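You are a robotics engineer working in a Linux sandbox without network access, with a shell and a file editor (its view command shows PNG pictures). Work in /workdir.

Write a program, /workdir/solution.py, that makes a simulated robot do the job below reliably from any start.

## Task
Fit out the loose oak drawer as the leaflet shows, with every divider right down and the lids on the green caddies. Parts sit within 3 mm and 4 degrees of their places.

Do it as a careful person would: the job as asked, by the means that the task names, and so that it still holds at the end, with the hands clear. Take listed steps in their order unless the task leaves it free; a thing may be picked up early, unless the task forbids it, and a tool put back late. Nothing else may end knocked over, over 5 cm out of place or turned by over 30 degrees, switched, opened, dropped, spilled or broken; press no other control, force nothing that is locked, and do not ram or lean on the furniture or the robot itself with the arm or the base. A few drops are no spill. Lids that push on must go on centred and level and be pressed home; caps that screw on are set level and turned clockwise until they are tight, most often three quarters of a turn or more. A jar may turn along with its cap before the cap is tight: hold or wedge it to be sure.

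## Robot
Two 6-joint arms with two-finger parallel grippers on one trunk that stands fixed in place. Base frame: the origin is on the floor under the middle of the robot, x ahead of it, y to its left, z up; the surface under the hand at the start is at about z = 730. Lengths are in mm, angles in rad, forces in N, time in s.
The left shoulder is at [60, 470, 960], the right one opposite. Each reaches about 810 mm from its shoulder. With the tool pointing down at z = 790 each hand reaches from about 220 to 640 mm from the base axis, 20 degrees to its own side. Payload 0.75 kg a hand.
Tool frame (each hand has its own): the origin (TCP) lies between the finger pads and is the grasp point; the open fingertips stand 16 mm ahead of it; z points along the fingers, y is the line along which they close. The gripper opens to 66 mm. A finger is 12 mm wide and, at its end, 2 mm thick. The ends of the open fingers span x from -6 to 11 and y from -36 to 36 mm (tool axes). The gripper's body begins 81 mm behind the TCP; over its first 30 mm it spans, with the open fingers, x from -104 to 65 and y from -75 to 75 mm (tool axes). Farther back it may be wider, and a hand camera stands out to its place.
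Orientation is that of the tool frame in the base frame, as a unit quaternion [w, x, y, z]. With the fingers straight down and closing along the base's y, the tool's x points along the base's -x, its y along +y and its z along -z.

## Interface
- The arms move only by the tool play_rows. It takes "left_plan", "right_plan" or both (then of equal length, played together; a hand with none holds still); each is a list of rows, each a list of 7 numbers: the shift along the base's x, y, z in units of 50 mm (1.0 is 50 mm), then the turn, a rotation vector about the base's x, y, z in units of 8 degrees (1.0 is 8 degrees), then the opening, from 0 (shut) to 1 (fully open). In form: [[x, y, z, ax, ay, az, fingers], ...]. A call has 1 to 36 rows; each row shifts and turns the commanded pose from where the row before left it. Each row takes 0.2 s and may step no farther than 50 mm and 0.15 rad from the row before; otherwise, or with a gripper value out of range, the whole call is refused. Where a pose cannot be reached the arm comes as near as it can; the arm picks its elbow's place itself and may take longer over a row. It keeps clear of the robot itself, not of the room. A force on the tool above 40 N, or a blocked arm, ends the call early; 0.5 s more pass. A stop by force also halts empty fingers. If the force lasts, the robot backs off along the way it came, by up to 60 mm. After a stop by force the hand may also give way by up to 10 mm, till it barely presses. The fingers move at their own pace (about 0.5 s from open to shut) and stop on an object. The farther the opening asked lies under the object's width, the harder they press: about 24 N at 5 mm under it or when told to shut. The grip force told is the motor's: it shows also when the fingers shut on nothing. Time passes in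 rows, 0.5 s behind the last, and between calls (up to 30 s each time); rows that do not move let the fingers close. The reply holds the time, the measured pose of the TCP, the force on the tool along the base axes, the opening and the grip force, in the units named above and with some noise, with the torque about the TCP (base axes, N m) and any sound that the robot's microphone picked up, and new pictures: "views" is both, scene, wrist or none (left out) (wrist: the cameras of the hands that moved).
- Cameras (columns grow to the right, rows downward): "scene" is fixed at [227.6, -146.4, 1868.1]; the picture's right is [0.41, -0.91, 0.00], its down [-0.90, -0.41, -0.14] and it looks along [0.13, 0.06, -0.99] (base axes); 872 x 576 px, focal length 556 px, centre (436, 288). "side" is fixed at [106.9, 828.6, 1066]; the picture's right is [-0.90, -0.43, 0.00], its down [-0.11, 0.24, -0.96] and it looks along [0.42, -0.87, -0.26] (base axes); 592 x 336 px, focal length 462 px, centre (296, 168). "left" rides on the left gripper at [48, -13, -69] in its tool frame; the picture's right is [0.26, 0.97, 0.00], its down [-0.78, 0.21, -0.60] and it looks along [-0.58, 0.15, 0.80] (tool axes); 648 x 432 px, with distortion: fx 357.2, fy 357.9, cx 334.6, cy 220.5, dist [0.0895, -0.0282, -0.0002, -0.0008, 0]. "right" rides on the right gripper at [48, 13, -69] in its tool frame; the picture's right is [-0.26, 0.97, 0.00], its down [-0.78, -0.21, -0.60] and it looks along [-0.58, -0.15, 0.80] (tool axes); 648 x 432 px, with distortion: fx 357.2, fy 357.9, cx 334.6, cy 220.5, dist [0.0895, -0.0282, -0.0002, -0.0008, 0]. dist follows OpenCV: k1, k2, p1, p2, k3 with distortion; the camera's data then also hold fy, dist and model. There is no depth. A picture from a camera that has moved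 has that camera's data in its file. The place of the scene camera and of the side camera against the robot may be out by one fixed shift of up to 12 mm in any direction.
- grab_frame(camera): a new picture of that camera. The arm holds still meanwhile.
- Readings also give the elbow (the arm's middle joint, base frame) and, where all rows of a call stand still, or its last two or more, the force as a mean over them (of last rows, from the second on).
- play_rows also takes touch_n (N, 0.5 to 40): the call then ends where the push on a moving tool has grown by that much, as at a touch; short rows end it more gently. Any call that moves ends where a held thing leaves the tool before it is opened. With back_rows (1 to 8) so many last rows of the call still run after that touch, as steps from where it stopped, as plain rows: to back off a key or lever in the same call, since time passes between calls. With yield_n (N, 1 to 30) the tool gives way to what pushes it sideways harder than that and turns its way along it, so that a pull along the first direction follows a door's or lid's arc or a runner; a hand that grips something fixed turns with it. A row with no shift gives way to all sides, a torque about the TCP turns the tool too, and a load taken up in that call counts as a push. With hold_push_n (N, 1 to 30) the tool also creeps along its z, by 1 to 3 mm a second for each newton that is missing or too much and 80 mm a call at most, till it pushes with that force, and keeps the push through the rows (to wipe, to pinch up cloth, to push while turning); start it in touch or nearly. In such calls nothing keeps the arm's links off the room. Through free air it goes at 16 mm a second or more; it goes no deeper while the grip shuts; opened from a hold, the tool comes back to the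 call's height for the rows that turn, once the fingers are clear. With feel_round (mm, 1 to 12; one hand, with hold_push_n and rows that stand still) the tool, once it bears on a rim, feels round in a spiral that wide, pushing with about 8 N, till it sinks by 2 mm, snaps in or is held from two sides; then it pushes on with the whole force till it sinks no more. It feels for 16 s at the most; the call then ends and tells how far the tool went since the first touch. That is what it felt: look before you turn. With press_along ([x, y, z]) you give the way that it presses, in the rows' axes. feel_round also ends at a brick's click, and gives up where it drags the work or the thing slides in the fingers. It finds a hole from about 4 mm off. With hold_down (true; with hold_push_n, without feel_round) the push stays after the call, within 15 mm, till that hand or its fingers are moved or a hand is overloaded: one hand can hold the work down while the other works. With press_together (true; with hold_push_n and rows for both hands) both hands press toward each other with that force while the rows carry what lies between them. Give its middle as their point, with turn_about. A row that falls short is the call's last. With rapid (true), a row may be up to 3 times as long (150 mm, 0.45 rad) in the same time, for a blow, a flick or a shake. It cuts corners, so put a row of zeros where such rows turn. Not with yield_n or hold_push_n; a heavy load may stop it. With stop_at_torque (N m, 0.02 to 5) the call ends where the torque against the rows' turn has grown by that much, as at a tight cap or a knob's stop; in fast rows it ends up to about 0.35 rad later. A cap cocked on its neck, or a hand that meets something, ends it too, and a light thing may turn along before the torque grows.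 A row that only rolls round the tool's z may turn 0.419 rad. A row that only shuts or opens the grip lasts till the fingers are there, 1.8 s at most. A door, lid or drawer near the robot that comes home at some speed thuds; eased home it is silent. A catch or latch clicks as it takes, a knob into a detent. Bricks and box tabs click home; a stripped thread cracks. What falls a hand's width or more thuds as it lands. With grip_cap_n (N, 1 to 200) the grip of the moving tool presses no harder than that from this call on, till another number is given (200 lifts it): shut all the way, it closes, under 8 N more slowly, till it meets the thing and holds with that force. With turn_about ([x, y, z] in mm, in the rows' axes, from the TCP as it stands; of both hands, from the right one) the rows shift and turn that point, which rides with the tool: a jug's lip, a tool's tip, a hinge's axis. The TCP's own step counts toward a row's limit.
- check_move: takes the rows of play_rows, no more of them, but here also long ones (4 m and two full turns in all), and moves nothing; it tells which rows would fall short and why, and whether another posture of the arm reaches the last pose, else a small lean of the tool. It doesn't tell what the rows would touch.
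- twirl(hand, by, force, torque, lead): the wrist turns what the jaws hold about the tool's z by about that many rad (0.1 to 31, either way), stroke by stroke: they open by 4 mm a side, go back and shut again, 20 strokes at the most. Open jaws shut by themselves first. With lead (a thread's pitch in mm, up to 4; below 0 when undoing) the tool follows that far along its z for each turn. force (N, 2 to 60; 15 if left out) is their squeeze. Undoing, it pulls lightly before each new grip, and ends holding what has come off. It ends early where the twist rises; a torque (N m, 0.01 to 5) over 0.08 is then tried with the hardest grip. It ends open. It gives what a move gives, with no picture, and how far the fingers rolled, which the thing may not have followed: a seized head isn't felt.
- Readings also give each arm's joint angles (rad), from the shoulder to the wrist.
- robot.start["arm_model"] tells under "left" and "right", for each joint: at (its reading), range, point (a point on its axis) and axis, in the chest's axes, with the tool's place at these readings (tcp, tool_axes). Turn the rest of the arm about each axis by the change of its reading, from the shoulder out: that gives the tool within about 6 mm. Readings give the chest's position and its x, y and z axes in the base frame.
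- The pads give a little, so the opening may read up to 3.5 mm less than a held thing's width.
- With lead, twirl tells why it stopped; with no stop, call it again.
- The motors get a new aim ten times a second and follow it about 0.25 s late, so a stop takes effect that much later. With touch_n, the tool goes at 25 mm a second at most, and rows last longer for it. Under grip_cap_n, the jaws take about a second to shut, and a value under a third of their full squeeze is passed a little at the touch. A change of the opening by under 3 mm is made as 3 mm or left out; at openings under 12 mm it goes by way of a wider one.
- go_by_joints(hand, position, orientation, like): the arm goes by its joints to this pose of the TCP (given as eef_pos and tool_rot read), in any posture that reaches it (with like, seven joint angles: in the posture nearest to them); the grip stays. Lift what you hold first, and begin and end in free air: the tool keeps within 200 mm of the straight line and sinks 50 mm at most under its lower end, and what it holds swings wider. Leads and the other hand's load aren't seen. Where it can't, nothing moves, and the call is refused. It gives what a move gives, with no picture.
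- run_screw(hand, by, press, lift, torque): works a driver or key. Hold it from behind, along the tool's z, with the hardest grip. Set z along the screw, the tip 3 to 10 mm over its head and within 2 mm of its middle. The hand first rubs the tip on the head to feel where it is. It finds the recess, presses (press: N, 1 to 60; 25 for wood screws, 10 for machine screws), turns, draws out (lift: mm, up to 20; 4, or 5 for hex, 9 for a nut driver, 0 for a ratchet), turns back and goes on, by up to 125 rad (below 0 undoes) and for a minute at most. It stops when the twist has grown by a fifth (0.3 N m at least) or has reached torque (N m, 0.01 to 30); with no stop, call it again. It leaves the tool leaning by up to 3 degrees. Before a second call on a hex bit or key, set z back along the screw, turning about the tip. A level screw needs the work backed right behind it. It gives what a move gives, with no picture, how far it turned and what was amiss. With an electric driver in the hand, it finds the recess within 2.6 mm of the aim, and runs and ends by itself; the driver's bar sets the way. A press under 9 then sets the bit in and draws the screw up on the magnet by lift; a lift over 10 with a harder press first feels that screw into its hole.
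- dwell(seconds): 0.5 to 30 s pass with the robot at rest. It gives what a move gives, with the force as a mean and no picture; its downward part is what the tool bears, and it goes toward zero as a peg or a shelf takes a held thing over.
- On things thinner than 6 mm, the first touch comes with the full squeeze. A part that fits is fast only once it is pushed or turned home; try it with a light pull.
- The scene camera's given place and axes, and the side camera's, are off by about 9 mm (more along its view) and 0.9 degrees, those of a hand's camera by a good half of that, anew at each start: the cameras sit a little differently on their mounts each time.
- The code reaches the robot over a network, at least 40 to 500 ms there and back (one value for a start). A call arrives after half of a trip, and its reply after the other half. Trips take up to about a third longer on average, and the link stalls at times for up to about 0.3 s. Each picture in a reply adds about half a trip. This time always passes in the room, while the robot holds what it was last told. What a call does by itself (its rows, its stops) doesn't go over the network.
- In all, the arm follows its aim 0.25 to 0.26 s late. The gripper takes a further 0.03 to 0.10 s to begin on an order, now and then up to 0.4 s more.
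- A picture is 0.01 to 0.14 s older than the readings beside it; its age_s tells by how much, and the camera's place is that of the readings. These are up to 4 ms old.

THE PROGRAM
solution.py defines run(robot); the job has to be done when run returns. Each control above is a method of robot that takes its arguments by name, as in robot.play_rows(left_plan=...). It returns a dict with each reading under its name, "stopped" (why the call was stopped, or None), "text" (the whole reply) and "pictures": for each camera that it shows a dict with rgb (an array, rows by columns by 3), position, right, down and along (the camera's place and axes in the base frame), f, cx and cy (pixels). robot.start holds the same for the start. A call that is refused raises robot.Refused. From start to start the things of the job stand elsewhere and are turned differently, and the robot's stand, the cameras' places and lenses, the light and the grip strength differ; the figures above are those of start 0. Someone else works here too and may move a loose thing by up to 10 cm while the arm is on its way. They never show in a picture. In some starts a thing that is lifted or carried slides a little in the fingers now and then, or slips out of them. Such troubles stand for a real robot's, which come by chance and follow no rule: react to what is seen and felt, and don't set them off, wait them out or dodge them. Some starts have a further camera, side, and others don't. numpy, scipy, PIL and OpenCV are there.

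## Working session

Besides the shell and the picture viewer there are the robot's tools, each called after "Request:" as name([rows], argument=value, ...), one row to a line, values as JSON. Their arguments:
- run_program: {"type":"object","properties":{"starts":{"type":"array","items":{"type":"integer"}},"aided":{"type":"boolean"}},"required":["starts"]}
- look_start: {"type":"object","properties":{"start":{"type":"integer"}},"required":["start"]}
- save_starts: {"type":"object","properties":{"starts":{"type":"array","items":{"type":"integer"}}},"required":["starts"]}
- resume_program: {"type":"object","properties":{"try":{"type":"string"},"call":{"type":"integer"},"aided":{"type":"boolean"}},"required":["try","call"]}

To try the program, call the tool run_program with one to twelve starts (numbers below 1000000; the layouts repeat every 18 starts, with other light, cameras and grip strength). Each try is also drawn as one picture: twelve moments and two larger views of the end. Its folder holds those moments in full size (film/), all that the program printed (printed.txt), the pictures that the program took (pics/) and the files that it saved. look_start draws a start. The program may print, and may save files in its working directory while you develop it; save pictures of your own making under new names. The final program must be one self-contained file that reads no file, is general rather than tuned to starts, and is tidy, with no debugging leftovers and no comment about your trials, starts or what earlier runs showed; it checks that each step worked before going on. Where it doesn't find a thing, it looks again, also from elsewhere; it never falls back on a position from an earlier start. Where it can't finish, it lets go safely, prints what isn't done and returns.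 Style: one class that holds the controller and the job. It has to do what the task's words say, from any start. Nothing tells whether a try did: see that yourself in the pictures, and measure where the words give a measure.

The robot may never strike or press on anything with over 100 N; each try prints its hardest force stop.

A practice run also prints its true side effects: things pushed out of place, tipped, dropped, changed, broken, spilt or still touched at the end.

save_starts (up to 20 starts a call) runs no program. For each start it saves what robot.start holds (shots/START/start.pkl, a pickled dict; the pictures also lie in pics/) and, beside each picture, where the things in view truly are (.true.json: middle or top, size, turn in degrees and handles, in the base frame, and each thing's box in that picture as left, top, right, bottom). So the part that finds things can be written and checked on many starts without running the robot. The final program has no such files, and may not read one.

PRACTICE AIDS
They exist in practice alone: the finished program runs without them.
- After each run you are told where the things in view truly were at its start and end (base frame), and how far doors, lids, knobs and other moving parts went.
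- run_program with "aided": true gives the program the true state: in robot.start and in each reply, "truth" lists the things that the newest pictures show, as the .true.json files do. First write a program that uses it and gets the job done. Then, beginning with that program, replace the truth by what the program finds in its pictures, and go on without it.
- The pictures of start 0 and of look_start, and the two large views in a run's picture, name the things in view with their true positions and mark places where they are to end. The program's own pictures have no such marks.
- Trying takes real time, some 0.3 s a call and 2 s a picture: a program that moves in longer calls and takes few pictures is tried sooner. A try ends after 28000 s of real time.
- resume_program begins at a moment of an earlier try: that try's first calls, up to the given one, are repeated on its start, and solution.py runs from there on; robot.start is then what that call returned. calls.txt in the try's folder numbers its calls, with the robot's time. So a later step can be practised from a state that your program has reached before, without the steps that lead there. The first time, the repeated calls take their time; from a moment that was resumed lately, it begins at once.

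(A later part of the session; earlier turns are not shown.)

```bash
cd /workdir; sed -n 400,800p src/50_job.py
```

```text
        self.recognise(views)
        searched = False
        for _ in range(4):
            doubtful = [part for part in self.parts if not part.sure]
            if not searched and (self.missing() or min(arm.looks for arm in self.arms.values()) < 4):
                views, searched = views + self.take_bearings(), True
            elif doubtful:
                for part in doubtful:
                    views += self.examine(part, views)
            else:
                break
            self.recognise(views)

    # ------------------------------------------------------------ held parts

    def grips(self, arm, grasp):
        return abs(self.width(arm) + 1 - grasp.width) < 3.5

    def check_hold(self, arm):
        """Makes sure that the hand still has its part."""
        if not self.grips(arm, arm.grasp):
            raise Trouble(f"the {arm.held.kind} has slipped in the {arm.hand} hand")

    def in_hand(self, arm, covariance):
        """A covariance of the held part that is given at the pads, in base axes."""
        return carried(covariance, self.tool(arm) @ pose(10 * Z), arm.held.pose[:3, 3])

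    def doubt_in_hand(self, arm):
        """How a held part may lie off its known place between the pads."""
        return self.in_hand(arm, spread((1.3, 0.8, 1.5), (0.8, 1.4, 3) if arm.held.kind == "lid" else (0.45, 1.4, 0.45)))

    def measure_held(self, arm, slack=0.0):
        """Looks at a held part with both cameras, and learns how it lies in the hand if that has changed."""
        part, grip = arm.held, arm.grip
        arm.grip = lined_up(arm.grasp, inverse(grip @ arm.grasp.pose), 0.6)
        self.look(list(self.arms.values()), [(part, self.doubt_in_hand(arm))])
        self.check_hold(arm)
        changed = np.abs(corner_shifts(part.shape, part.pose, self.tool(arm) @ grip)).max() > slack
        arm.grip = inverse(self.tool(arm)) @ part.pose if changed else grip

    def watch(self, arm, drop=0.0, tried=()):
        """Brings the free hand to a new stance where its camera tells most about the part in this one."""
        observer, part, tool = self.arms[OTHER[arm.hand]], arm.held, self.tool(arm)
        box, lower = part.shape.solids[0], pose(-0.3 * drop * Z)
        lowered, hands = make_thing(part.shape, lower @ part.pose), [
            hand_obstacle(pose(-share * drop * Z) @ tool, self.width(arm) + 20) for share in (0.3, 1)]
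        points = place(part.pose, block(np.linspace(*box[:, 0], 4), *box.T[1:]))
        lens, world = self.lens(observer), self.surroundings(part) + [lowered, hands[0]]
        mount, known, options = lens.pose, np.linalg.inv(4 * self.doubt_in_hand(arm)), []
        levers = np.concatenate([np.c_[np.eye(3), np.cross(np.eye(3), point - part.pose[:3, 3]).T] for point in points])
        for _, stance in self.viewpoints(observer, points, (190, 250, 320, 400), leans=(0, -17, -34, -50),
                                         room=30, also=hands):
            lens.pose = stance @ mount
            left = levers @ np.linalg.inv(known + information(lens, lowered, world)) @ levers.T
            repeats = sum(np.linalg.norm(offset(stance, other)[3:]) < 0.7 for other in tried)
            options.append((np.log(left.trace()) / 2 + 1.5 * self.awkwardness(observer, stance) + repeats, stance))
        self.go_to_first(observer, sorted(options, key=lambda option: option[0]))

    # ------------------------------------------------------------ taking and passing parts

    def approach(self, arm, thing, way, doubt):
        """Brings the hand behind its grasp on a thing, and looks at the thing from there."""
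        behind = thing.pose @ way.tool @ pose(-62 * Z)
        obstacles = self.surroundings() + self.other_arm(arm)
        openings = [opening for opening in (FULL_OPENING, 48) if opening > way.opening
                    and clearance(place(behind, hand_points(opening)), obstacles) > 10]
        self.travel(arm, behind, max(openings + [way.opening]))
        if thing is self.drawer:
            self.look([arm])
        else:
            self.look([arm], [(thing, doubt)])
        if thing.agree < 0.45:
            raise Trouble(f"the {thing.kind} is not where it was")

    def pinch(self, arm, tool, opening):
        """Moves the fingers in along their length and shuts them."""
        arm.opening = opening
        self.move(arm, tool @ pose(-40 * Z))
        self.settle(arm, tool @ pose(-26 * Z), 2.0, tries=3)
        for back in (12, 4, 0):
            self.move(arm, tool @ pose(-back * Z), 8)
        self.settle(arm, tool, 1.2, tries=2)
        self.fingers(arm, 0)

    def note_hold(self, arm, part, grasp, meant):
        """Notes how a part lies in the shut fingers, which have lined it up with their pads."""
        if not self.grips(arm, grasp):
            raise Trouble(f"the {arm.hand} hand has missed the {part.kind}")
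        arm.held, arm.grasp, arm.grip = part, grasp, lined_up(grasp, inverse(part.pose @ meant) @ self.tool(arm))

    def take(self, arm, part, grasp, way):
        """Picks up a part that rests somewhere."""
        part.sure = False
        self.approach(arm, part, way, spread((1.5, 1.5, 0.3), (0.3, 0.3, 0.9)))
        self.pinch(arm, part.pose @ way.tool, way.opening)
        part.seat = None
        self.note_hold(arm, part, grasp, way.tool)
        self.move(arm, pose(40 * Z) @ self.tool(arm), 8, free=False)
        self.check_hold(arm)

    def let_go(self, arm, away):
        """Eases the push, opens the fingers as far as there is room, and draws them off by a step."""
        self.drive(arm, [arm.joints], free=False)
        others, arm.held = self.surroundings(arm.held) + self.other_arm(arm), None
        openings = [opening for opening in np.minimum(self.width(arm) + np.array([26, 20, 15]), FULL_OPENING)
                    if clearance(place(self.tool(arm), hand_points(opening)), others) > 2]
        self.fingers(arm, max(openings + [self.width(arm) + 10]))
        self.move(arm, pose(away) @ self.tool(arm), 10, free=False)

    def hand_over(self, giver, taker, grasp):
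        """Passes the held part to the other hand, in the air."""
        part = giver.held
        where = meeting(giver, inverse(giver.grip), taker, grasp.pose)
        if where is None:
            raise Trouble(f"the hands cannot meet at the {part.kind}")
        self.travel(giver, where @ inverse(giver.grip))
        self.watch(giver)
        self.measure_held(giver)
        self.move(giver, where @ inverse(giver.grip))
        opening = min(grasp.width + 18, FULL_OPENING)
        self.travel(taker, part.pose @ grasp.pose @ pose(-60 * Z), opening)
        self.check_hold(giver)
        self.pinch(taker, part.pose @ grasp.pose, opening)
        self.note_hold(taker, part, grasp, grasp.pose)
        self.let_go(giver, -60 * self.tool(giver)[:3, 2])
        self.check_hold(taker)

    def put_down(self, arm):
        """Sets the held part down on a free and level spot."""
        part = arm.held
        self.move(arm, raised(self.tool(arm), BOARD_TOP + 130), 10, free=False)
        others, options = self.surroundings(part), []
        ground, apart = ground_of(others, self.board), self.surroundings(part, self.board)[2:]
        spots = place(self.board.pose, block(range(-150, 100, 50), range(-540, 541, 45), [0]))
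        for spot, yaw, roll in itertools.product(spots, range(0, 360, 30), (0, 90, -90, 180)):
            where = pose(spot) @ turn(Z, yaw) @ turn(X, roll)
            if strain(arm, where @ inverse(arm.grip)) < np.inf:
                points = place(where, part.shape.outline)
                heights = ground(points)
                if np.ptp(heights) < 1 and abs(heights[0] - BOARD_TOP) < BOARD_THICK + 1:
                    lift = pose((heights[0] - points[:, 2].min() + 1) * Z)
                    tool, room = lift @ where @ inverse(arm.grip), clearance(place(lift, points), apart, 40)
                    cost = stance_cost(arm, tool, self.width(arm) + 10, others) + bool(roll) + (40 / (room + 1)) ** 2
                    options.append((cost + np.linalg.norm(offset(tool, self.tool(arm))) / 300, tool))
        cost, tool = min(options, key=lambda option: option[0], default=(np.inf, None))
        if cost == np.inf:
            raise Trouble(f"there is no room to put the {part.kind} down")
        self.travel(arm, pose(40 * Z) @ tool)
        self.settle(arm, pose(8 * Z) @ tool, 2.0, tries=3)
        self.push_through(arm, [pose(-3 * Z) @ tool])
        self.let_go(arm, 60 * Z)

    def empty_hands(self):
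        """Lets go of what the fingers are shut on; a part that only one hand holds is put down first."""
        for arm in self.arms.values():
            if arm.held and self.width(arm) < 2:
                arm.held = None
        for arm in sorted(self.arms.values(), key=lambda arm: arm.held is not None):
            if arm.held and not self.arms[OTHER[arm.hand]].held:
                self.put_down(arm)
            elif arm.opening == 0:
                self.let_go(arm, -60 * self.tool(arm)[:3, 2])

    # ------------------------------------------------------------ putting parts in

    def push_through(self, arm, tools, pace=5.0):
        """Leads the tool through poses that may lie beyond what it touches."""
        path, start = [], tool_at(arm, arm.goal)
        for tool in tools:
            path += self.line(arm, start, tool, 14)
            start = tool
        self.drive(arm, path, pace, pushing=True)

    def press(self, arm, newtons):
        self.drive(arm, [arm.joints + give(arm, -newtons * Z)], 7, pushing=True)

    def misfit(self, part, seat):
        """Where the part's corners are from where they belong, in the drawer's axes."""
        return corner_shifts(part.shape, inverse(self.drawer.pose) @ part.pose, seat)

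    def over(self, arm, seat, height, aside=(0, 0)):
        """The tool pose that holds the part so high over its seat."""
        return self.drawer.pose @ pose([*aside, height]) @ seat @ inverse(arm.grip)

    def sink(self, arm, seat, top, bottom, radius):
        """Lowers the held part between two heights over its seat, circling so that it finds its way in."""
        heights = np.arange(top, max(bottom, 2), -1.4) if radius else []
        tools = [self.over(arm, seat, height, radius * np.array(aside))
                 for height, aside in zip(heights, itertools.cycle(((1, 1), (-1, 1), (-1, -1), (1, -1))))]
        self.push_through(arm, tools + [self.over(arm, seat, bottom)], 7)

    def lower(self, arm, seat, level, home):
        """Works the held part down from a height over its seat; tells whether it has come within `home` of it."""
        part, blocked, radius = arm.held, True, 2.0
        lever = part.shape.bounds[1, 0]
        while radius < 4:
            if blocked:
                self.move(arm, self.over(arm, seat, level + 5), free=False)
                self.settle(arm, self.over(arm, seat, level + 5), 2.0, lever, 1)
                self.measure_held(arm)
                self.settle(arm, self.over(arm, seat, level + 1), 1.0, lever, 3)
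            goal = level - 14 if level > 14 else -3
            self.sink(arm, seat, level, goal, radius if goal > 0 or blocked else 0)
            self.measure_held(arm, 2.5)
            highest = self.misfit(part, seat)[:, 2].max()
            if goal < 0 and highest < home:
                return True
            blocked = highest > max(goal, 0) + 7 or goal < 0
            level, radius = (highest + 4, radius + 0.55) if blocked else (goal, radius)
        return False

    def put_in(self, arm, seat):
        """Lowers the held part into its seat, under the eye of the other hand, and lets it go."""
        part, stances = arm.held, []
        level, home, force = (10.0, 3.5, 16.0) if part.kind == "lid" else (RIM - FLOOR + 4, 8.0, 8.0)
        self.travel(arm, self.over(arm, seat, level + 30))
        for _ in range(3):
            self.check_hold(arm)
            self.watch(arm, level + 30, stances)
            self.measure_held(arm)
            if self.lower(arm, seat, level, home):
                break
            self.move(arm, self.over(arm, seat, level + 30), free=False)
            stances.append(self.tool(self.arms[OTHER[arm.hand]]))
        else:
            raise Trouble(f"the {part.kind} does not go in")
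        self.press(arm, force)
        self.let_go(arm, 45 * Z)
        part.seat = seat
        self.carry_fitted()
        self.verify(part)

    def verify(self, part):
        """Makes sure that a part sits in its seat, if need be by looking from other sides."""
        views = []
        for attempt in range(3):
            if attempt:
                views += self.examine(part, views)
            self.look(list(self.arms.values()), [(part, spread(0.8, 0.6))])
            if part.seen > 15 and part.agree > 0.5 and self.is_fitted(part):
                part.sure = True
                return
        raise Trouble(f"the {part.kind} does not sit in its place")

    # ------------------------------------------------------------ the drawer

    def way_to_slide(self, distance):
        """The hand and grasp for sliding the drawer so far toward the robot; None where there is no room for it."""
        shift, options = pose(-distance * X), []
        loose = [part for part in self.parts if part.seat is None]
        points = place(self.drawer.pose, self.drawer.shape.outline)
        if any(clearance(points - share * distance * X, loose) == 0 for share in np.linspace(0, 1, 16)):
            return None
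        for arm, along, yaw, lean in itertools.product(self.arms.values(), (0, 58, -30), (90, -90), (0, -20, 20)):
            grasp = pose([-132, along, RIM - 12]) @ turn(Z, yaw) @ DOWN @ turn(Y, lean) @ pose((4 - TIP) * Z)
            tool = self.drawer.pose @ grasp
            cost = stance_cost(arm, tool, 34, self.surroundings()[1:]) + ((along - 15) / 50) ** 2 + (lean / 30) ** 2
            cost += stance_cost(arm, shift @ tool, 34, [self.trunk()] * bool(distance > 0))
            options += [(cost, arm, grasp)] * bool(cost < np.inf)
        return min(options, key=lambda option: option[0])[1:] if options else None

    def slide_drawer(self, distance):
        """Takes the drawer by its near wall and slides it so far toward the robot."""
        arm, grasp = self.way_to_slide(distance)
        self.approach(arm, self.drawer, Record(tool=grasp, opening=34), None)
        self.pinch(arm, self.drawer.pose @ grasp, 34)
        if not 7 < self.width(arm) < 16:
            raise Trouble("the hand has missed the drawer's wall")
        start = self.tool(arm)
        way, asked = np.sign(distance), 0.0
        for _ in range(5):
            lacking = abs(distance) + 4 + way * offset(self.tool(arm), start)[0]
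            if lacking < 8 or asked > abs(distance) + 75:
                break
            asked += min(lacking, abs(distance) + 80 - asked)
            self.push_through(arm, [pose(-way * asked * X) @ start], 10)
        self.drive(arm, [arm.joints], free=False)
        slid = pose(offset(self.tool(arm), start)[:3] * [1, 1, 0])
        self.drawer.pose = slid @ self.drawer.pose
        self.carry_fitted()
        self.fingers(arm, 34)
        self.move(arm, pose(70 * Z) @ self.tool(arm), free=False)
        self.look_at_drawer(arm, [(self.drawer, resting(2.5, 1.2))])

    def look_at_drawer(self, arm, doubts):
        rim = place(self.drawer.pose, block((-130, 130), (-140, 0, 140), [RIM]))
        self.go_to_first(arm, self.viewpoints(arm, rim, (320, 380)))
        self.look([arm], doubts)

    def after_slide(self, shift, things):
        """The things as they would stand with the drawer shifted."""
        return [make_thing(thing.shape, shift @ thing.pose) if thing is self.drawer or thing.seat is not None else thing
                for thing in things]

    def drawn(self):
        """How far the drawer has been slid toward the robot."""
        return self.home[0, 3] - self.drawer.pose[0, 3]

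    # ------------------------------------------------------------ the job

    def is_fitted(self, part):
        return any(sits_in(part, kind, seat) for step in STEPS for kind, seat in step)

    def open_seats(self):
        """The places of the leaflet that are still to be filled, in its order."""
        return [(kind, seat) for step in STEPS for kind, seat in step
                if not any(sits_in(part, kind, seat) for part in self.parts)]

    def plan(self, kind, seat):
        """The cheapest way to fill a seat: which part, by which holds, and how far to slide the drawer first."""
        grasps, best = self.grasps[kind], Record(cost=np.inf)
        parts = [part for part in self.parts if part.kind == kind and not self.is_fitted(part)]
        parts = [part for part in parts if part.seat is not None] or parts
        slides = [drawn - self.drawn() for drawn in (130, 120, 110, 90, 45, 0) if abs(drawn - self.drawn()) > 18]
        slides = [slide for slide in slides if self.way_to_slide(slide)]
        slides = [0] + slides[:1] + [slide for slide in slides[1:] if slide + self.drawn() < 100]
        for rough, slide in itertools.product((False, True), slides):
            shift = pose(-slide * X)
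            overhang = self.board.shape.bounds[0, 0] - (inverse(self.board.pose) @ shift @ self.drawer.pose @ seat)[0, 3]
            extra = SLIDE_COST * bool(slide) + (self.drawn() + slide) / 150 + max(overhang, 0) / 8
            if extra + 3 * rough > best.cost or rough and best.cost < 6:
                continue
            targets = [Record(seat=seat @ twist, pose=shift @ self.drawer.pose @ seat @ twist)
                       for twist in SHAPES[kind].symmetries]
            loose = [part for part in self.parts if not self.is_fitted(part)]
            puts = ways_to_put(self.arms, grasps, targets, self.after_slide(shift, self.surroundings(*loose)))
            for part in parts if puts else []:
                twin, *others = self.after_slide(shift, [part] + self.surroundings(part))
                picks = ways_to_pick(self.arms, twin, grasps, others, rough)
                route, cost = find_route(self.arms, grasps, picks, puts)
                if cost + extra < best.cost:
                    best = Record(cost=cost + extra, slide=slide, part=part, route=route, way=picks[route[0]],
                                  seat=puts[route[-1]].target.seat)
        return best

    def fill(self, kind, seat):
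        """Brings a part of this kind to the seat, or slides the drawer to where that can be done."""
        if kind == "lid":
            caddy = min((part.seat for part in self.parts if part.kind == "green caddy" and part.seat is not None),
                        key=lambda other: np.linalg.norm(other[:3, 3] - seat[:3, 3]))
            seat = pose([*caddy[:2, 3], seat[2, 3]]) @ turn(Z, heading(caddy))
        plan = self.plan(kind, seat)
        if plan.cost == np.inf:
            raise Trouble(f"no {kind} can be reached")
        if plan.slide:
            return self.slide_drawer(plan.slide)
        holds = [(self.arms[hand], self.grasps[kind][index]) for hand, index in plan.route]
        try:
            self.take(holds[0][0], plan.part, holds[0][1], plan.way)
            for (giver, _), (taker, grasp) in zip(holds, holds[1:]):
                self.hand_over(giver, taker, grasp)
            self.put_in(holds[-1][0], plan.seat)
        except Trouble:
            for _, grasp in holds:
                grasp.cost += 0.6    # so that the next try is a different one
            raise

    def finish(self):
        """Slides the drawer back to where it stood, and checks the parts that lie on top of the others."""
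        if abs(self.drawn()) > 25 and self.way_to_slide(-self.drawn()):
            self.slide_drawer(-self.drawn())
        uppermost = [part for part in self.parts if part.kind not in (*OAK_DIVIDERS, "green caddy")]
        self.look_at_drawer(self.arms["right"], [(part, spread(0.6, 0.5)) for part in uppermost])
        for part in uppermost:
            if part.seen > 15 and part.agree < 0.5 or not self.is_fitted(part):
                part.sure = False
                self.verify(part)

    def attempt(self, *actions):
        """Does these things in turn; tells whether all went well."""
        try:
            for action in actions:
                action()
            return True
        except (Trouble, self.robot.Refused) as trouble:
            print(f"Trouble: {trouble}.")
            return False

    def fill_all(self):
        for _ in range(3 * sum(KIT.values())):
            if not self.open_seats():
                return
            self.fill(*self.open_seats()[0])
        raise Trouble("the job makes no headway")

    def do_job(self):
        """Works through the leaflet; after any trouble it frees the hands, looks anew and goes on."""
        done = any(self.attempt(self.empty_hands, self.survey, self.fill_all, self.finish) for _ in range(ATTEMPTS))
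        self.attempt(self.empty_hands, *[partial(self.park, arm) for arm in self.arms.values()])
        left = [kind for kind, _ in self.open_seats()]
        print("The drawer is fitted out." if done else f"Not done: {', '.join(left) or 'the last check'}.")


def run(robot):
    DrawerFitter(robot).do_job()
```

```bash
cd /workdir; cat src/30_vision.py
```

```text
# ---------------------------------------------------------------- pictures

FINEST = 2.2             # pixels a mm; no edge is sharper than that
WIDE = (7, 6, 4, 3, 2, 1.5, 1.5)    # pixels; how far off edges are sought, round by round


def make_view(picture):
    """A picture with its camera; `free` marks the pixels that the robot itself does not cover."""
    left, _, right = np.linalg.svd(np.array([picture["right"], picture["down"], picture["along"]]).T)
    rgb = np.asarray(picture["rgb"])
    return Record(pose=pose(picture["position"], left @ right), rgb=rgb,
                  image=cv2.GaussianBlur(rgb.astype(np.float32), (0, 0), 0.6),
                  focal=np.array([picture["f"], picture.get("fy", picture["f"])]),
                  centre=np.array([picture["cx"], picture["cy"]]) - 0.5,
                  dist=np.array(picture.get("dist", np.zeros(5)), float),
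                  free=np.ones(rgb.shape[:2], bool), gain=np.ones(3), gradients={})


def project(view, points, camera=None):
    """Pixels of points; what lies behind the camera or far beside it lands outside the picture."""
    camera = view.pose if camera is None else camera
    local = (points - camera[..., None, :3, 3]) @ camera[..., :3, :3]
    flat = np.clip(local[..., :2] / np.maximum(local[..., 2:], 1e-3), -30, 30)
    square = np.minimum((flat * flat).sum(-1, keepdims=True), 2.0)
    return flat * (1 + view.dist[0] * square + view.dist[1] * square ** 2) * view.focal + view.centre


def sight_lines(view, pixels):
    """Unit directions of pixels, in base axes."""
    bent = flat = (pixels - view.centre) / view.focal
    for _ in range(4):
        square = (flat * flat).sum(-1, keepdims=True)
        flat = bent / (1 + view.dist[0] * square + view.dist[1] * square ** 2)
    return unit(np.concatenate([flat, np.ones_like(flat[..., :1])], -1)) @ view.pose[:3, :3].T


def lookup(table, pixels, outside=0):
    """Entries of a table of the picture's size at the nearest pixels."""
    column, row = np.moveaxis(np.rint(pixels).astype(int), -1, 0)
    inside = (column >= 0) & (column < table.shape[1]) & (row >= 0) & (row < table.shape[0])
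    values = table[row * inside, column * inside]
    values[~inside] = outside
    return values


def edge_samples(view, thing, world, spacing):
    """Points on the thing's edges that the view shows: places, directions, and the colour step to expect.

    Close to the camera, where edges look round, `zoom` pixels count as one. Edges that fall together in the
    picture each have a `share` of it."""
    eye, edges = view.pose[:3, 3], place(thing.pose, thing.shape.edges)
    spans = edges[:, 1] - edges[:, 0]
    length = np.linalg.norm(np.cross(spans, unit(edges.mean(1) - eye)), axis=1)
    pixels = length * np.minimum(view.focal[0] / np.linalg.norm(edges.mean(1) - eye, axis=1), FINEST)
    counts = np.minimum(np.where(pixels > 3, np.ceil(pixels / spacing), 0), 80).astype(int)
    which = np.repeat(np.arange(len(edges)), counts)
    part = (np.arange(len(which)) - np.repeat(np.cumsum(counts) - counts, counts) + 0.5) / counts[which]
    points = edges[which, 0] + spans[which] * part[:, None]
    keep = np.flatnonzero(lookup(view.free, project(view, points)))
    distance = np.linalg.norm(points[keep] - eye, axis=1)
    shown = cast(world, eye, unit(points[keep] - eye))[0] > distance - 0.2
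    points, along, scale = points[keep[shown]], unit(spans[which[keep[shown]]]), view.focal[0] / distance[shown]
    zoom = np.maximum(scale / FINEST, 1)
    across = unit(np.cross(along, points - eye)) * (1.3 * zoom / scale)[:, None]
    depth, material, up = (values.reshape(2, -1) for values in
                           cast(world, eye, unit(np.r_[points - across, points + across] - eye)))
    in_shadow = (up > 0.7) & (up[::-1] < 0.3) & (material != material[::-1]) & (depth < distance[shown] + 6).all(0)
    colours = shade(material, up) * view.gain * np.where(in_shadow, 0.55, 1)[..., None]
    step = (colours[1] - colours[0]) * ((material != UNKNOWN).all(0) * (1 - 0.3 * in_shadow.any(0)))[:, None]
    samples = Record(points=place(inverse(thing.pose), points), along=along @ thing.pose[:3, :3],
                     across=across @ thing.pose[:3, :3], step=step, zoom=zoom, which=which[keep[shown]])
    pixels, normal = edge_normals(view, thing, samples)
    aside, ahead = (np.abs(axis @ pixels.T - (axis * pixels).sum(1, keepdims=True)) / zoom[:, None]
                    for axis in (normal, normal[:, ::-1] * [-1, 1]))
    twins = (aside < 2) & (ahead < spacing / 2) & (np.abs(normal @ normal.T) > 0.95)
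    samples.share = 1 / (1 + (twins & (samples.which != samples.which[:, None])).any(1))
    return samples


def edge_levers(view, points, normal):
    """By how many pixels edge points move along their normals in the picture, for a mm along each base axis."""
    depth = (points - view.pose[:3, 3]) @ view.pose[:3, 2]
    lever = normal @ view.pose[:3, :2].T
    lever -= ((points - view.pose[:3, 3]) * lever).sum(1, keepdims=True) / depth[:, None] * view.pose[:3, 2]
    return lever * (view.focal[0] / depth)[:, None]


def edge_normals(view, thing, samples):
    """The pixels of edge samples, and the directions across the edges in the picture."""
    pixels, ahead, beside = (project(view, place(thing.pose, samples.points + shift))
                             for shift in (0, samples.along, samples.across))
    normal = unit(ahead - pixels)[:, ::-1] * [-1, 1]
    return pixels, normal * np.sign(((beside - pixels) * normal).sum(1))[:, None]


def information(view, thing, world):
    """How firmly the view would fix the thing's pose: the inverse of a covariance."""
    samples = edge_samples(view, thing, world, 9)
    points = place(thing.pose, samples.points)
    lever = edge_levers(view, points, edge_normals(view, thing, samples)[1]) / samples.zoom[:, None]
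    rows = np.c_[lever, np.cross(points - thing.pose[:3, 3], lever)]
    crowd = (np.abs(samples.along @ samples.along.T) > 0.9).sum(1)
    return (rows.T * np.clip(np.linalg.norm(samples.step, axis=1) / 60, 0.3, 1) / (1 + crowd / 8)) @ rows


def match_edges(view, thing, samples, reach):
    """Looks across each edge sample for the edge in the picture, up to `reach` pixels off."""
    points = place(thing.pose, samples.points)
    pixels, normal = edge_normals(view, thing, samples)
    stride = normal * samples.zoom[:, None]
    tangent = stride[:, ::-1] * [-1, 1]
    stops = np.arange(-np.ceil(reach) - 1, np.ceil(reach) + 1.1, 0.5)
    line = pixels[:, None] + stops[:, None] * stride[:, None]
    profile = sum(cv2.remap(view.image, (line + shift * tangent[:, None]).astype(np.float32), None,
                            cv2.INTER_CUBIC, borderMode=cv2.BORDER_REPLICATE) for shift in (-1.5, 0, 1.5)) / 3
    slope = profile[:, 2:] - profile[:, :-2]
    contrast = np.linalg.norm(samples.step, axis=1)
    signed = contrast > 25
    response = np.where(signed[:, None], (slope * unit(samples.step)[:, None]).sum(2),
                        0.6 * np.linalg.norm(slope, axis=2))
    middle, stops = response[:, 1:-1], stops[2:-2]
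    peak = (middle >= response[:, :-2]) & (middle > response[:, 2:]) & (middle > 2.5)
    peak &= lookup(view.free, line[:, 2:-2])
    score = peak * np.sqrt(np.abs(middle)) * np.exp(-(stops / (reach + 0.5)) ** 2)
    best, rows = score.argmax(1), np.arange(len(points))
    before, top, after = (response[rows, best + k] for k in range(3))
    error = stops[best] + 0.25 * (before - after) / np.minimum(before - 2 * top + after, -1e-6)
    weight = (score.max(1) > 0) * np.minimum(top / 14, 1) * np.where(signed, 1, 0.6 if reach < 3.5 else 0.2)
    return Record(points=points, error=np.where(weight > 0, error, 9), weight=weight, contrast=contrast,
                  lever=edge_levers(view, points, normal) / samples.zoom[:, None])


def gradients(view, blur):
    """The picture's colour gradients at about this blur, scaled so that an edge gives its step."""
    blur = 2 ** (np.clip(np.round(2 * np.log2(blur)), -1, 7) / 2)
    if blur not in view.gradients:
        smooth = cv2.GaussianBlur(view.image, (0, 0), blur) * np.float32(0.313 * np.hypot(blur, 1))
        view.gradients[blur] = np.stack([cv2.Sobel(smooth, -1, 1, 0), cv2.Sobel(smooth, -1, 0, 1)], 2).astype(np.int16)
    return view.gradients[blur]


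def edge_support(view, thing, samples, poses, tolerance):
    """How many of the thing's edge samples the picture bears out, within some mm, for each of these nearby poses."""
    normal = edge_normals(view, thing, samples)[1]
    tangent = normal[:, ::-1] * [-1, 1]
    scale = view.focal[0] / np.median(np.linalg.norm(place(thing.pose, samples.points) - view.pose[:3, 3], axis=1))
    spots = project(view, place(poses, samples.points))
    slope = lookup(gradients(view, tolerance * scale), spots)
    across, along = (slope[:, :, 0] * axis[:, :1] + slope[:, :, 1] * axis[:, 1:]
                     for axis in (normal.astype(np.float32), tangent.astype(np.float32)))
    signed = np.linalg.norm(samples.step, axis=1) > 25
    strength = np.where(signed, np.einsum("knc,nc->kn", across, unit(samples.step).astype(np.float32)),
                        0.5 * np.linalg.norm(across, axis=2))
    strength = np.maximum(strength - np.linalg.norm(along, axis=2), 0)
    weight = samples.share * np.where(signed, 1, 0.5)
    return np.where(lookup(view.free, spots), strength / (strength + 18) - 0.25, 0) @ weight


def search(views, thing, world, doubt, knock):
    """Moves a thing to the pose that the edges in the pictures bear out best: within its doubt, or as far
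    beyond that as a knock may have taken it."""
    random, origin, found = np.random.default_rng(0), thing.pose, []
    root, firmness = np.linalg.cholesky(3 * doubt + knock), np.linalg.inv([doubt, doubt + knock])
    stages = [(1.3, 2.5, 2000), (0.5, 1.7, 900), (0.25, 1.1, 500), (0.1, 0.7, 300)]
    for first in (0, 2):
        kept, thing.pose = np.zeros((1, 6)), origin
        for width, tolerance, count in stages[first:]:
            noise = random.normal(size=(count, 6)) * random.choice([0.5, 1, 1.5], (count, 1))
            steps = np.r_[kept, np.resize(kept, (count, 6)) + width * noise @ root.T]
            near, far = (steps @ firmness * steps).sum(2)
            poses, score = all_moved(origin, steps), -1.5 * np.log1p(near / 9) - 0.25 * far
            for view in views:
                samples = edge_samples(view, thing, world, 9)
                if len(samples.points):
                    score += edge_support(view, thing, samples, poses, tolerance)
            order = np.argsort(-score)
            kept, thing.pose = steps[order[:int(40 * width) + 3]], poses[order[0]]
        found.append((score.max(), thing.pose))
    thing.pose = max(found, key=lambda result: result[0])[1]


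def fit(views, things, world, doubts, reaches, knocks=(), spacing=6):
    """Moves cameras and things until the things' edges lie on the edges in the pictures.

    `doubts` pairs each camera or thing that may move with the covariance of its present pose; for the first of
    them, `knocks` tell how much farther they may have been knocked. Each gets the covariance of the result;
    each view and thing gets the number of edge samples that were `seen` and the share that `agree`."""
    slot = {id(item): slice(6 * k, 6 * k + 6) for k, (item, _) in enumerate(doubts)}
    origins = [item.pose for item, _ in doubts]
    firmness = block_diag(np.zeros((0, 0)), *[np.linalg.inv(doubt) for _, doubt in doubts])
    for (thing, doubt), knock in zip(doubts, knocks):
        search(views, thing, world, doubt, knock)
    for round_, reach in enumerate(reaches):
        if round_ % 2 == 0:
            pairs = [(view, thing, edge_samples(view, thing, world, spacing)) for view in views for thing in things]
            pairs = [pair for pair in pairs if len(pair[2].points)]
        rows, errors, weights = [np.zeros((0, len(firmness)))], [[]], [[]]
        for item in views + things:
            item.seen, item.agree = 0.0, 0.0
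        for view, thing, samples in pairs:
            match = match_edges(view, thing, samples, reach)
            levers = np.zeros((len(match.error), len(firmness)))
            for item, sign in ((thing, 1), (view, -1)):
                if id(item) in slot:
                    arm = match.points - item.pose[:3, 3]
                    levers[:, slot[id(item)]] = sign * np.c_[match.lever, np.cross(arm, match.lever)]
            rows.append(levers)
            errors.append(match.error)
            weights.append(match.weight * samples.share)
            clear = match.contrast > 30 * view.gain.mean()
            for item in (view, thing):
                item.seen += clear.sum()
                item.agree += (clear * (np.abs(match.error) < 1.2) * np.minimum(2 * match.weight, 1)).sum()
        rows, errors, weights = np.concatenate(rows), np.concatenate(errors), np.concatenate(weights)
        drift = np.concatenate([offset(item.pose, origin) for (item, _), origin in zip(doubts, origins)] + [[]])
        step = np.zeros(len(firmness))
        for width in (0.6, 0.4, 0.3, 0.25):
            prior = firmness.copy()
            for own, (_, doubt), knock in zip(slot.values(), doubts, knocks):
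                surprise = (drift + step)[own] @ firmness[own, own] @ (drift + step)[own]
                prior[own, own] = np.linalg.inv(doubt + knock * np.clip((surprise - 6) / 90, 0, 1))
            trust = weights / (1 + ((errors - rows @ step) / max(width * reach, 1.1)) ** 2) ** 2 / max(2, reach - 4)
            normal = (rows.T * trust) @ rows + prior
            step = np.linalg.solve(normal, rows.T @ (trust * errors) - prior @ drift)
        for item, _ in doubts:
            item.pose = moved(item.pose, step[slot[id(item)]])
    covariance = np.linalg.inv(normal)
    for item, _ in doubts:
        item.covariance = covariance[slot[id(item)], slot[id(item)]]
    for item in views + things:
        item.agree /= max(item.seen, 1)


def cover(view, hulls, margin):
    """Takes convex bodies out of the view's free pixels."""
    mask = np.zeros(view.free.shape, np.uint8)
    for hull in hulls:
        depth = (hull - view.pose[:3, 3]) @ view.pose[:3, 2] - 6
        front, back = depth > 0, depth <= 0
        share = (depth[front, None] / (depth[front, None] - depth[back]))[..., None]
        cuts = hull[front, None] * (1 - share) + hull[back] * share
        if front.any():
            pixels = project(view, np.r_[hull[front], cuts.reshape(-1, 3)])
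            cv2.fillConvexPoly(mask, cv2.convexHull(pixels.astype(np.int32)), 1)
    view.free &= cv2.dilate(mask, np.ones((2 * margin + 1,) * 2, np.uint8)) == 0


def render(view, world, pixels):
    """The colours that the known things would give these pixels, where these are and their material."""
    directions = sight_lines(view, pixels)
    reach, material, up = cast(world, view.pose[:3, 3], directions)
    return shade(material, up), view.pose[:3, 3] + directions * np.minimum(reach, 5e3)[:, None], material


def pixel_grid(view, pitch):
    pixels = np.stack(np.meshgrid(*[np.arange(pitch // 2, n, pitch) for n in view.free.shape[::-1]]), -1)
    return pixels.reshape(-1, 2).astype(float)


def tone(colours):
    """Two hues and a brightness, each scaled by how much it varies over one surface."""
    red, green, blue = np.moveaxis(np.log(colours + np.float32(12)), -1, 0)
    return np.stack([(red - green) / 0.08, (green - blue) / 0.09, (red + green) / 0.55], -1)


def balance(view, world):
    """Finds the camera's gain in each colour from the known surfaces in the view."""
    pixels = pixel_grid(view, 10)
    pixels = pixels[lookup(view.free, pixels)]
    colours, _, material = render(view, world, pixels)
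    seen = lookup(view.image, pixels)
    usable = (material != UNKNOWN) & (seen.max(1) < 250)
    if usable.sum() > 30:
        ratio = np.log((seen[usable] + 4) / (colours[usable] + 4))
        view.gain = np.exp(np.median(ratio[:, 1]) + np.median(ratio - ratio[:, 1:2], axis=0))


def aim(view, world):
    """Moves a badly known camera until the known surfaces have the colours that the picture shows there."""
    random, root, origin = np.random.default_rng(0), np.linalg.cholesky(view.doubt), view.pose
    picture, pixels = tone(cv2.GaussianBlur(view.image, (0, 0), 1.5)), pixel_grid(view, 15)
    kept = np.zeros((1, 6))
    for width, count in ((1.2, 3000), (0.6, 1200), (0.35, 900), (0.2, 700), (0.1, 500), (0.05, 300)):
        colours, points, material = render(view, world, pixels)
        draws = np.r_[kept, np.resize(kept, (count, 6)) + width * random.normal(size=(count, 6))]
        cameras, costs = all_moved(origin, draws @ root.T), []
        for some in np.array_split(cameras, 6):
            spots = project(view, points[material != UNKNOWN], some)
            shown = lookup(view.free, spots)[..., None]
            gap = lookup(picture, spots) - tone(colours[material != UNKNOWN]).astype(np.float32)
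            gap -= (gap * shown).sum(1, keepdims=True) / np.maximum(shown.sum(1, keepdims=True), 1)
            cost = (np.minimum((gap * gap).sum(2, keepdims=True), 9) * shown).sum((1, 2))
            costs.append((cost + 400) / (shown.sum((1, 2)) + 60))
        order = np.argsort(np.concatenate(costs) + 0.004 * (draws ** 2).sum(1))
        kept, view.pose = draws[order[:int(25 * width) + 3]], cameras[order[0]]


def register(views, landmarks, doubts, knocks, world):
    """Fits hand cameras and the things in doubt to the pictures. Where that leaves a picture badly explained,
    its camera may be farther off than its doubt allows; a second try first places it by the landmarks alone."""
    unsure = max(np.degrees(np.sqrt(view.doubt[3:, 3:].trace())) for view in views)
    for view in views:
        if unsure > 1.5:
            aim(view, world)
        balance(view, world)
    things = [thing for thing, _ in doubts]
    items, tries = views + things, []
    origins = [item.pose for item in items]
    while True:
        fit(views, landmarks[:1] + things, world, [*doubts, *((view, view.doubt) for view in views)],
            (16, 12, 9, 7) * bool(unsure > 0.6) + WIDE[1:], knocks * bool(unsure < 0.6))
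        tries.append((sum(view.agree * view.seen for view in views) / (1 + sum(view.seen for view in views))
                      - 0.03 * len(tries), [dict(vars(item)) for item in items]))
        lost = [view for view in views if view.agree < 0.7 and view.seen > 80]
        if not lost or len(tries) == 2 or unsure > 0.6:
            break
        for item, origin in zip(items, origins):
            item.pose = origin
        for view in lost:
            fit([view], landmarks, world, [(view, view.doubt + spread(3, 0.7))], (14, 11, 9) + WIDE)
    for item, state in zip(items, max(tries, key=lambda result: result[0])[1]):
        vars(item).update(state)
    return unsure < 0.6
```

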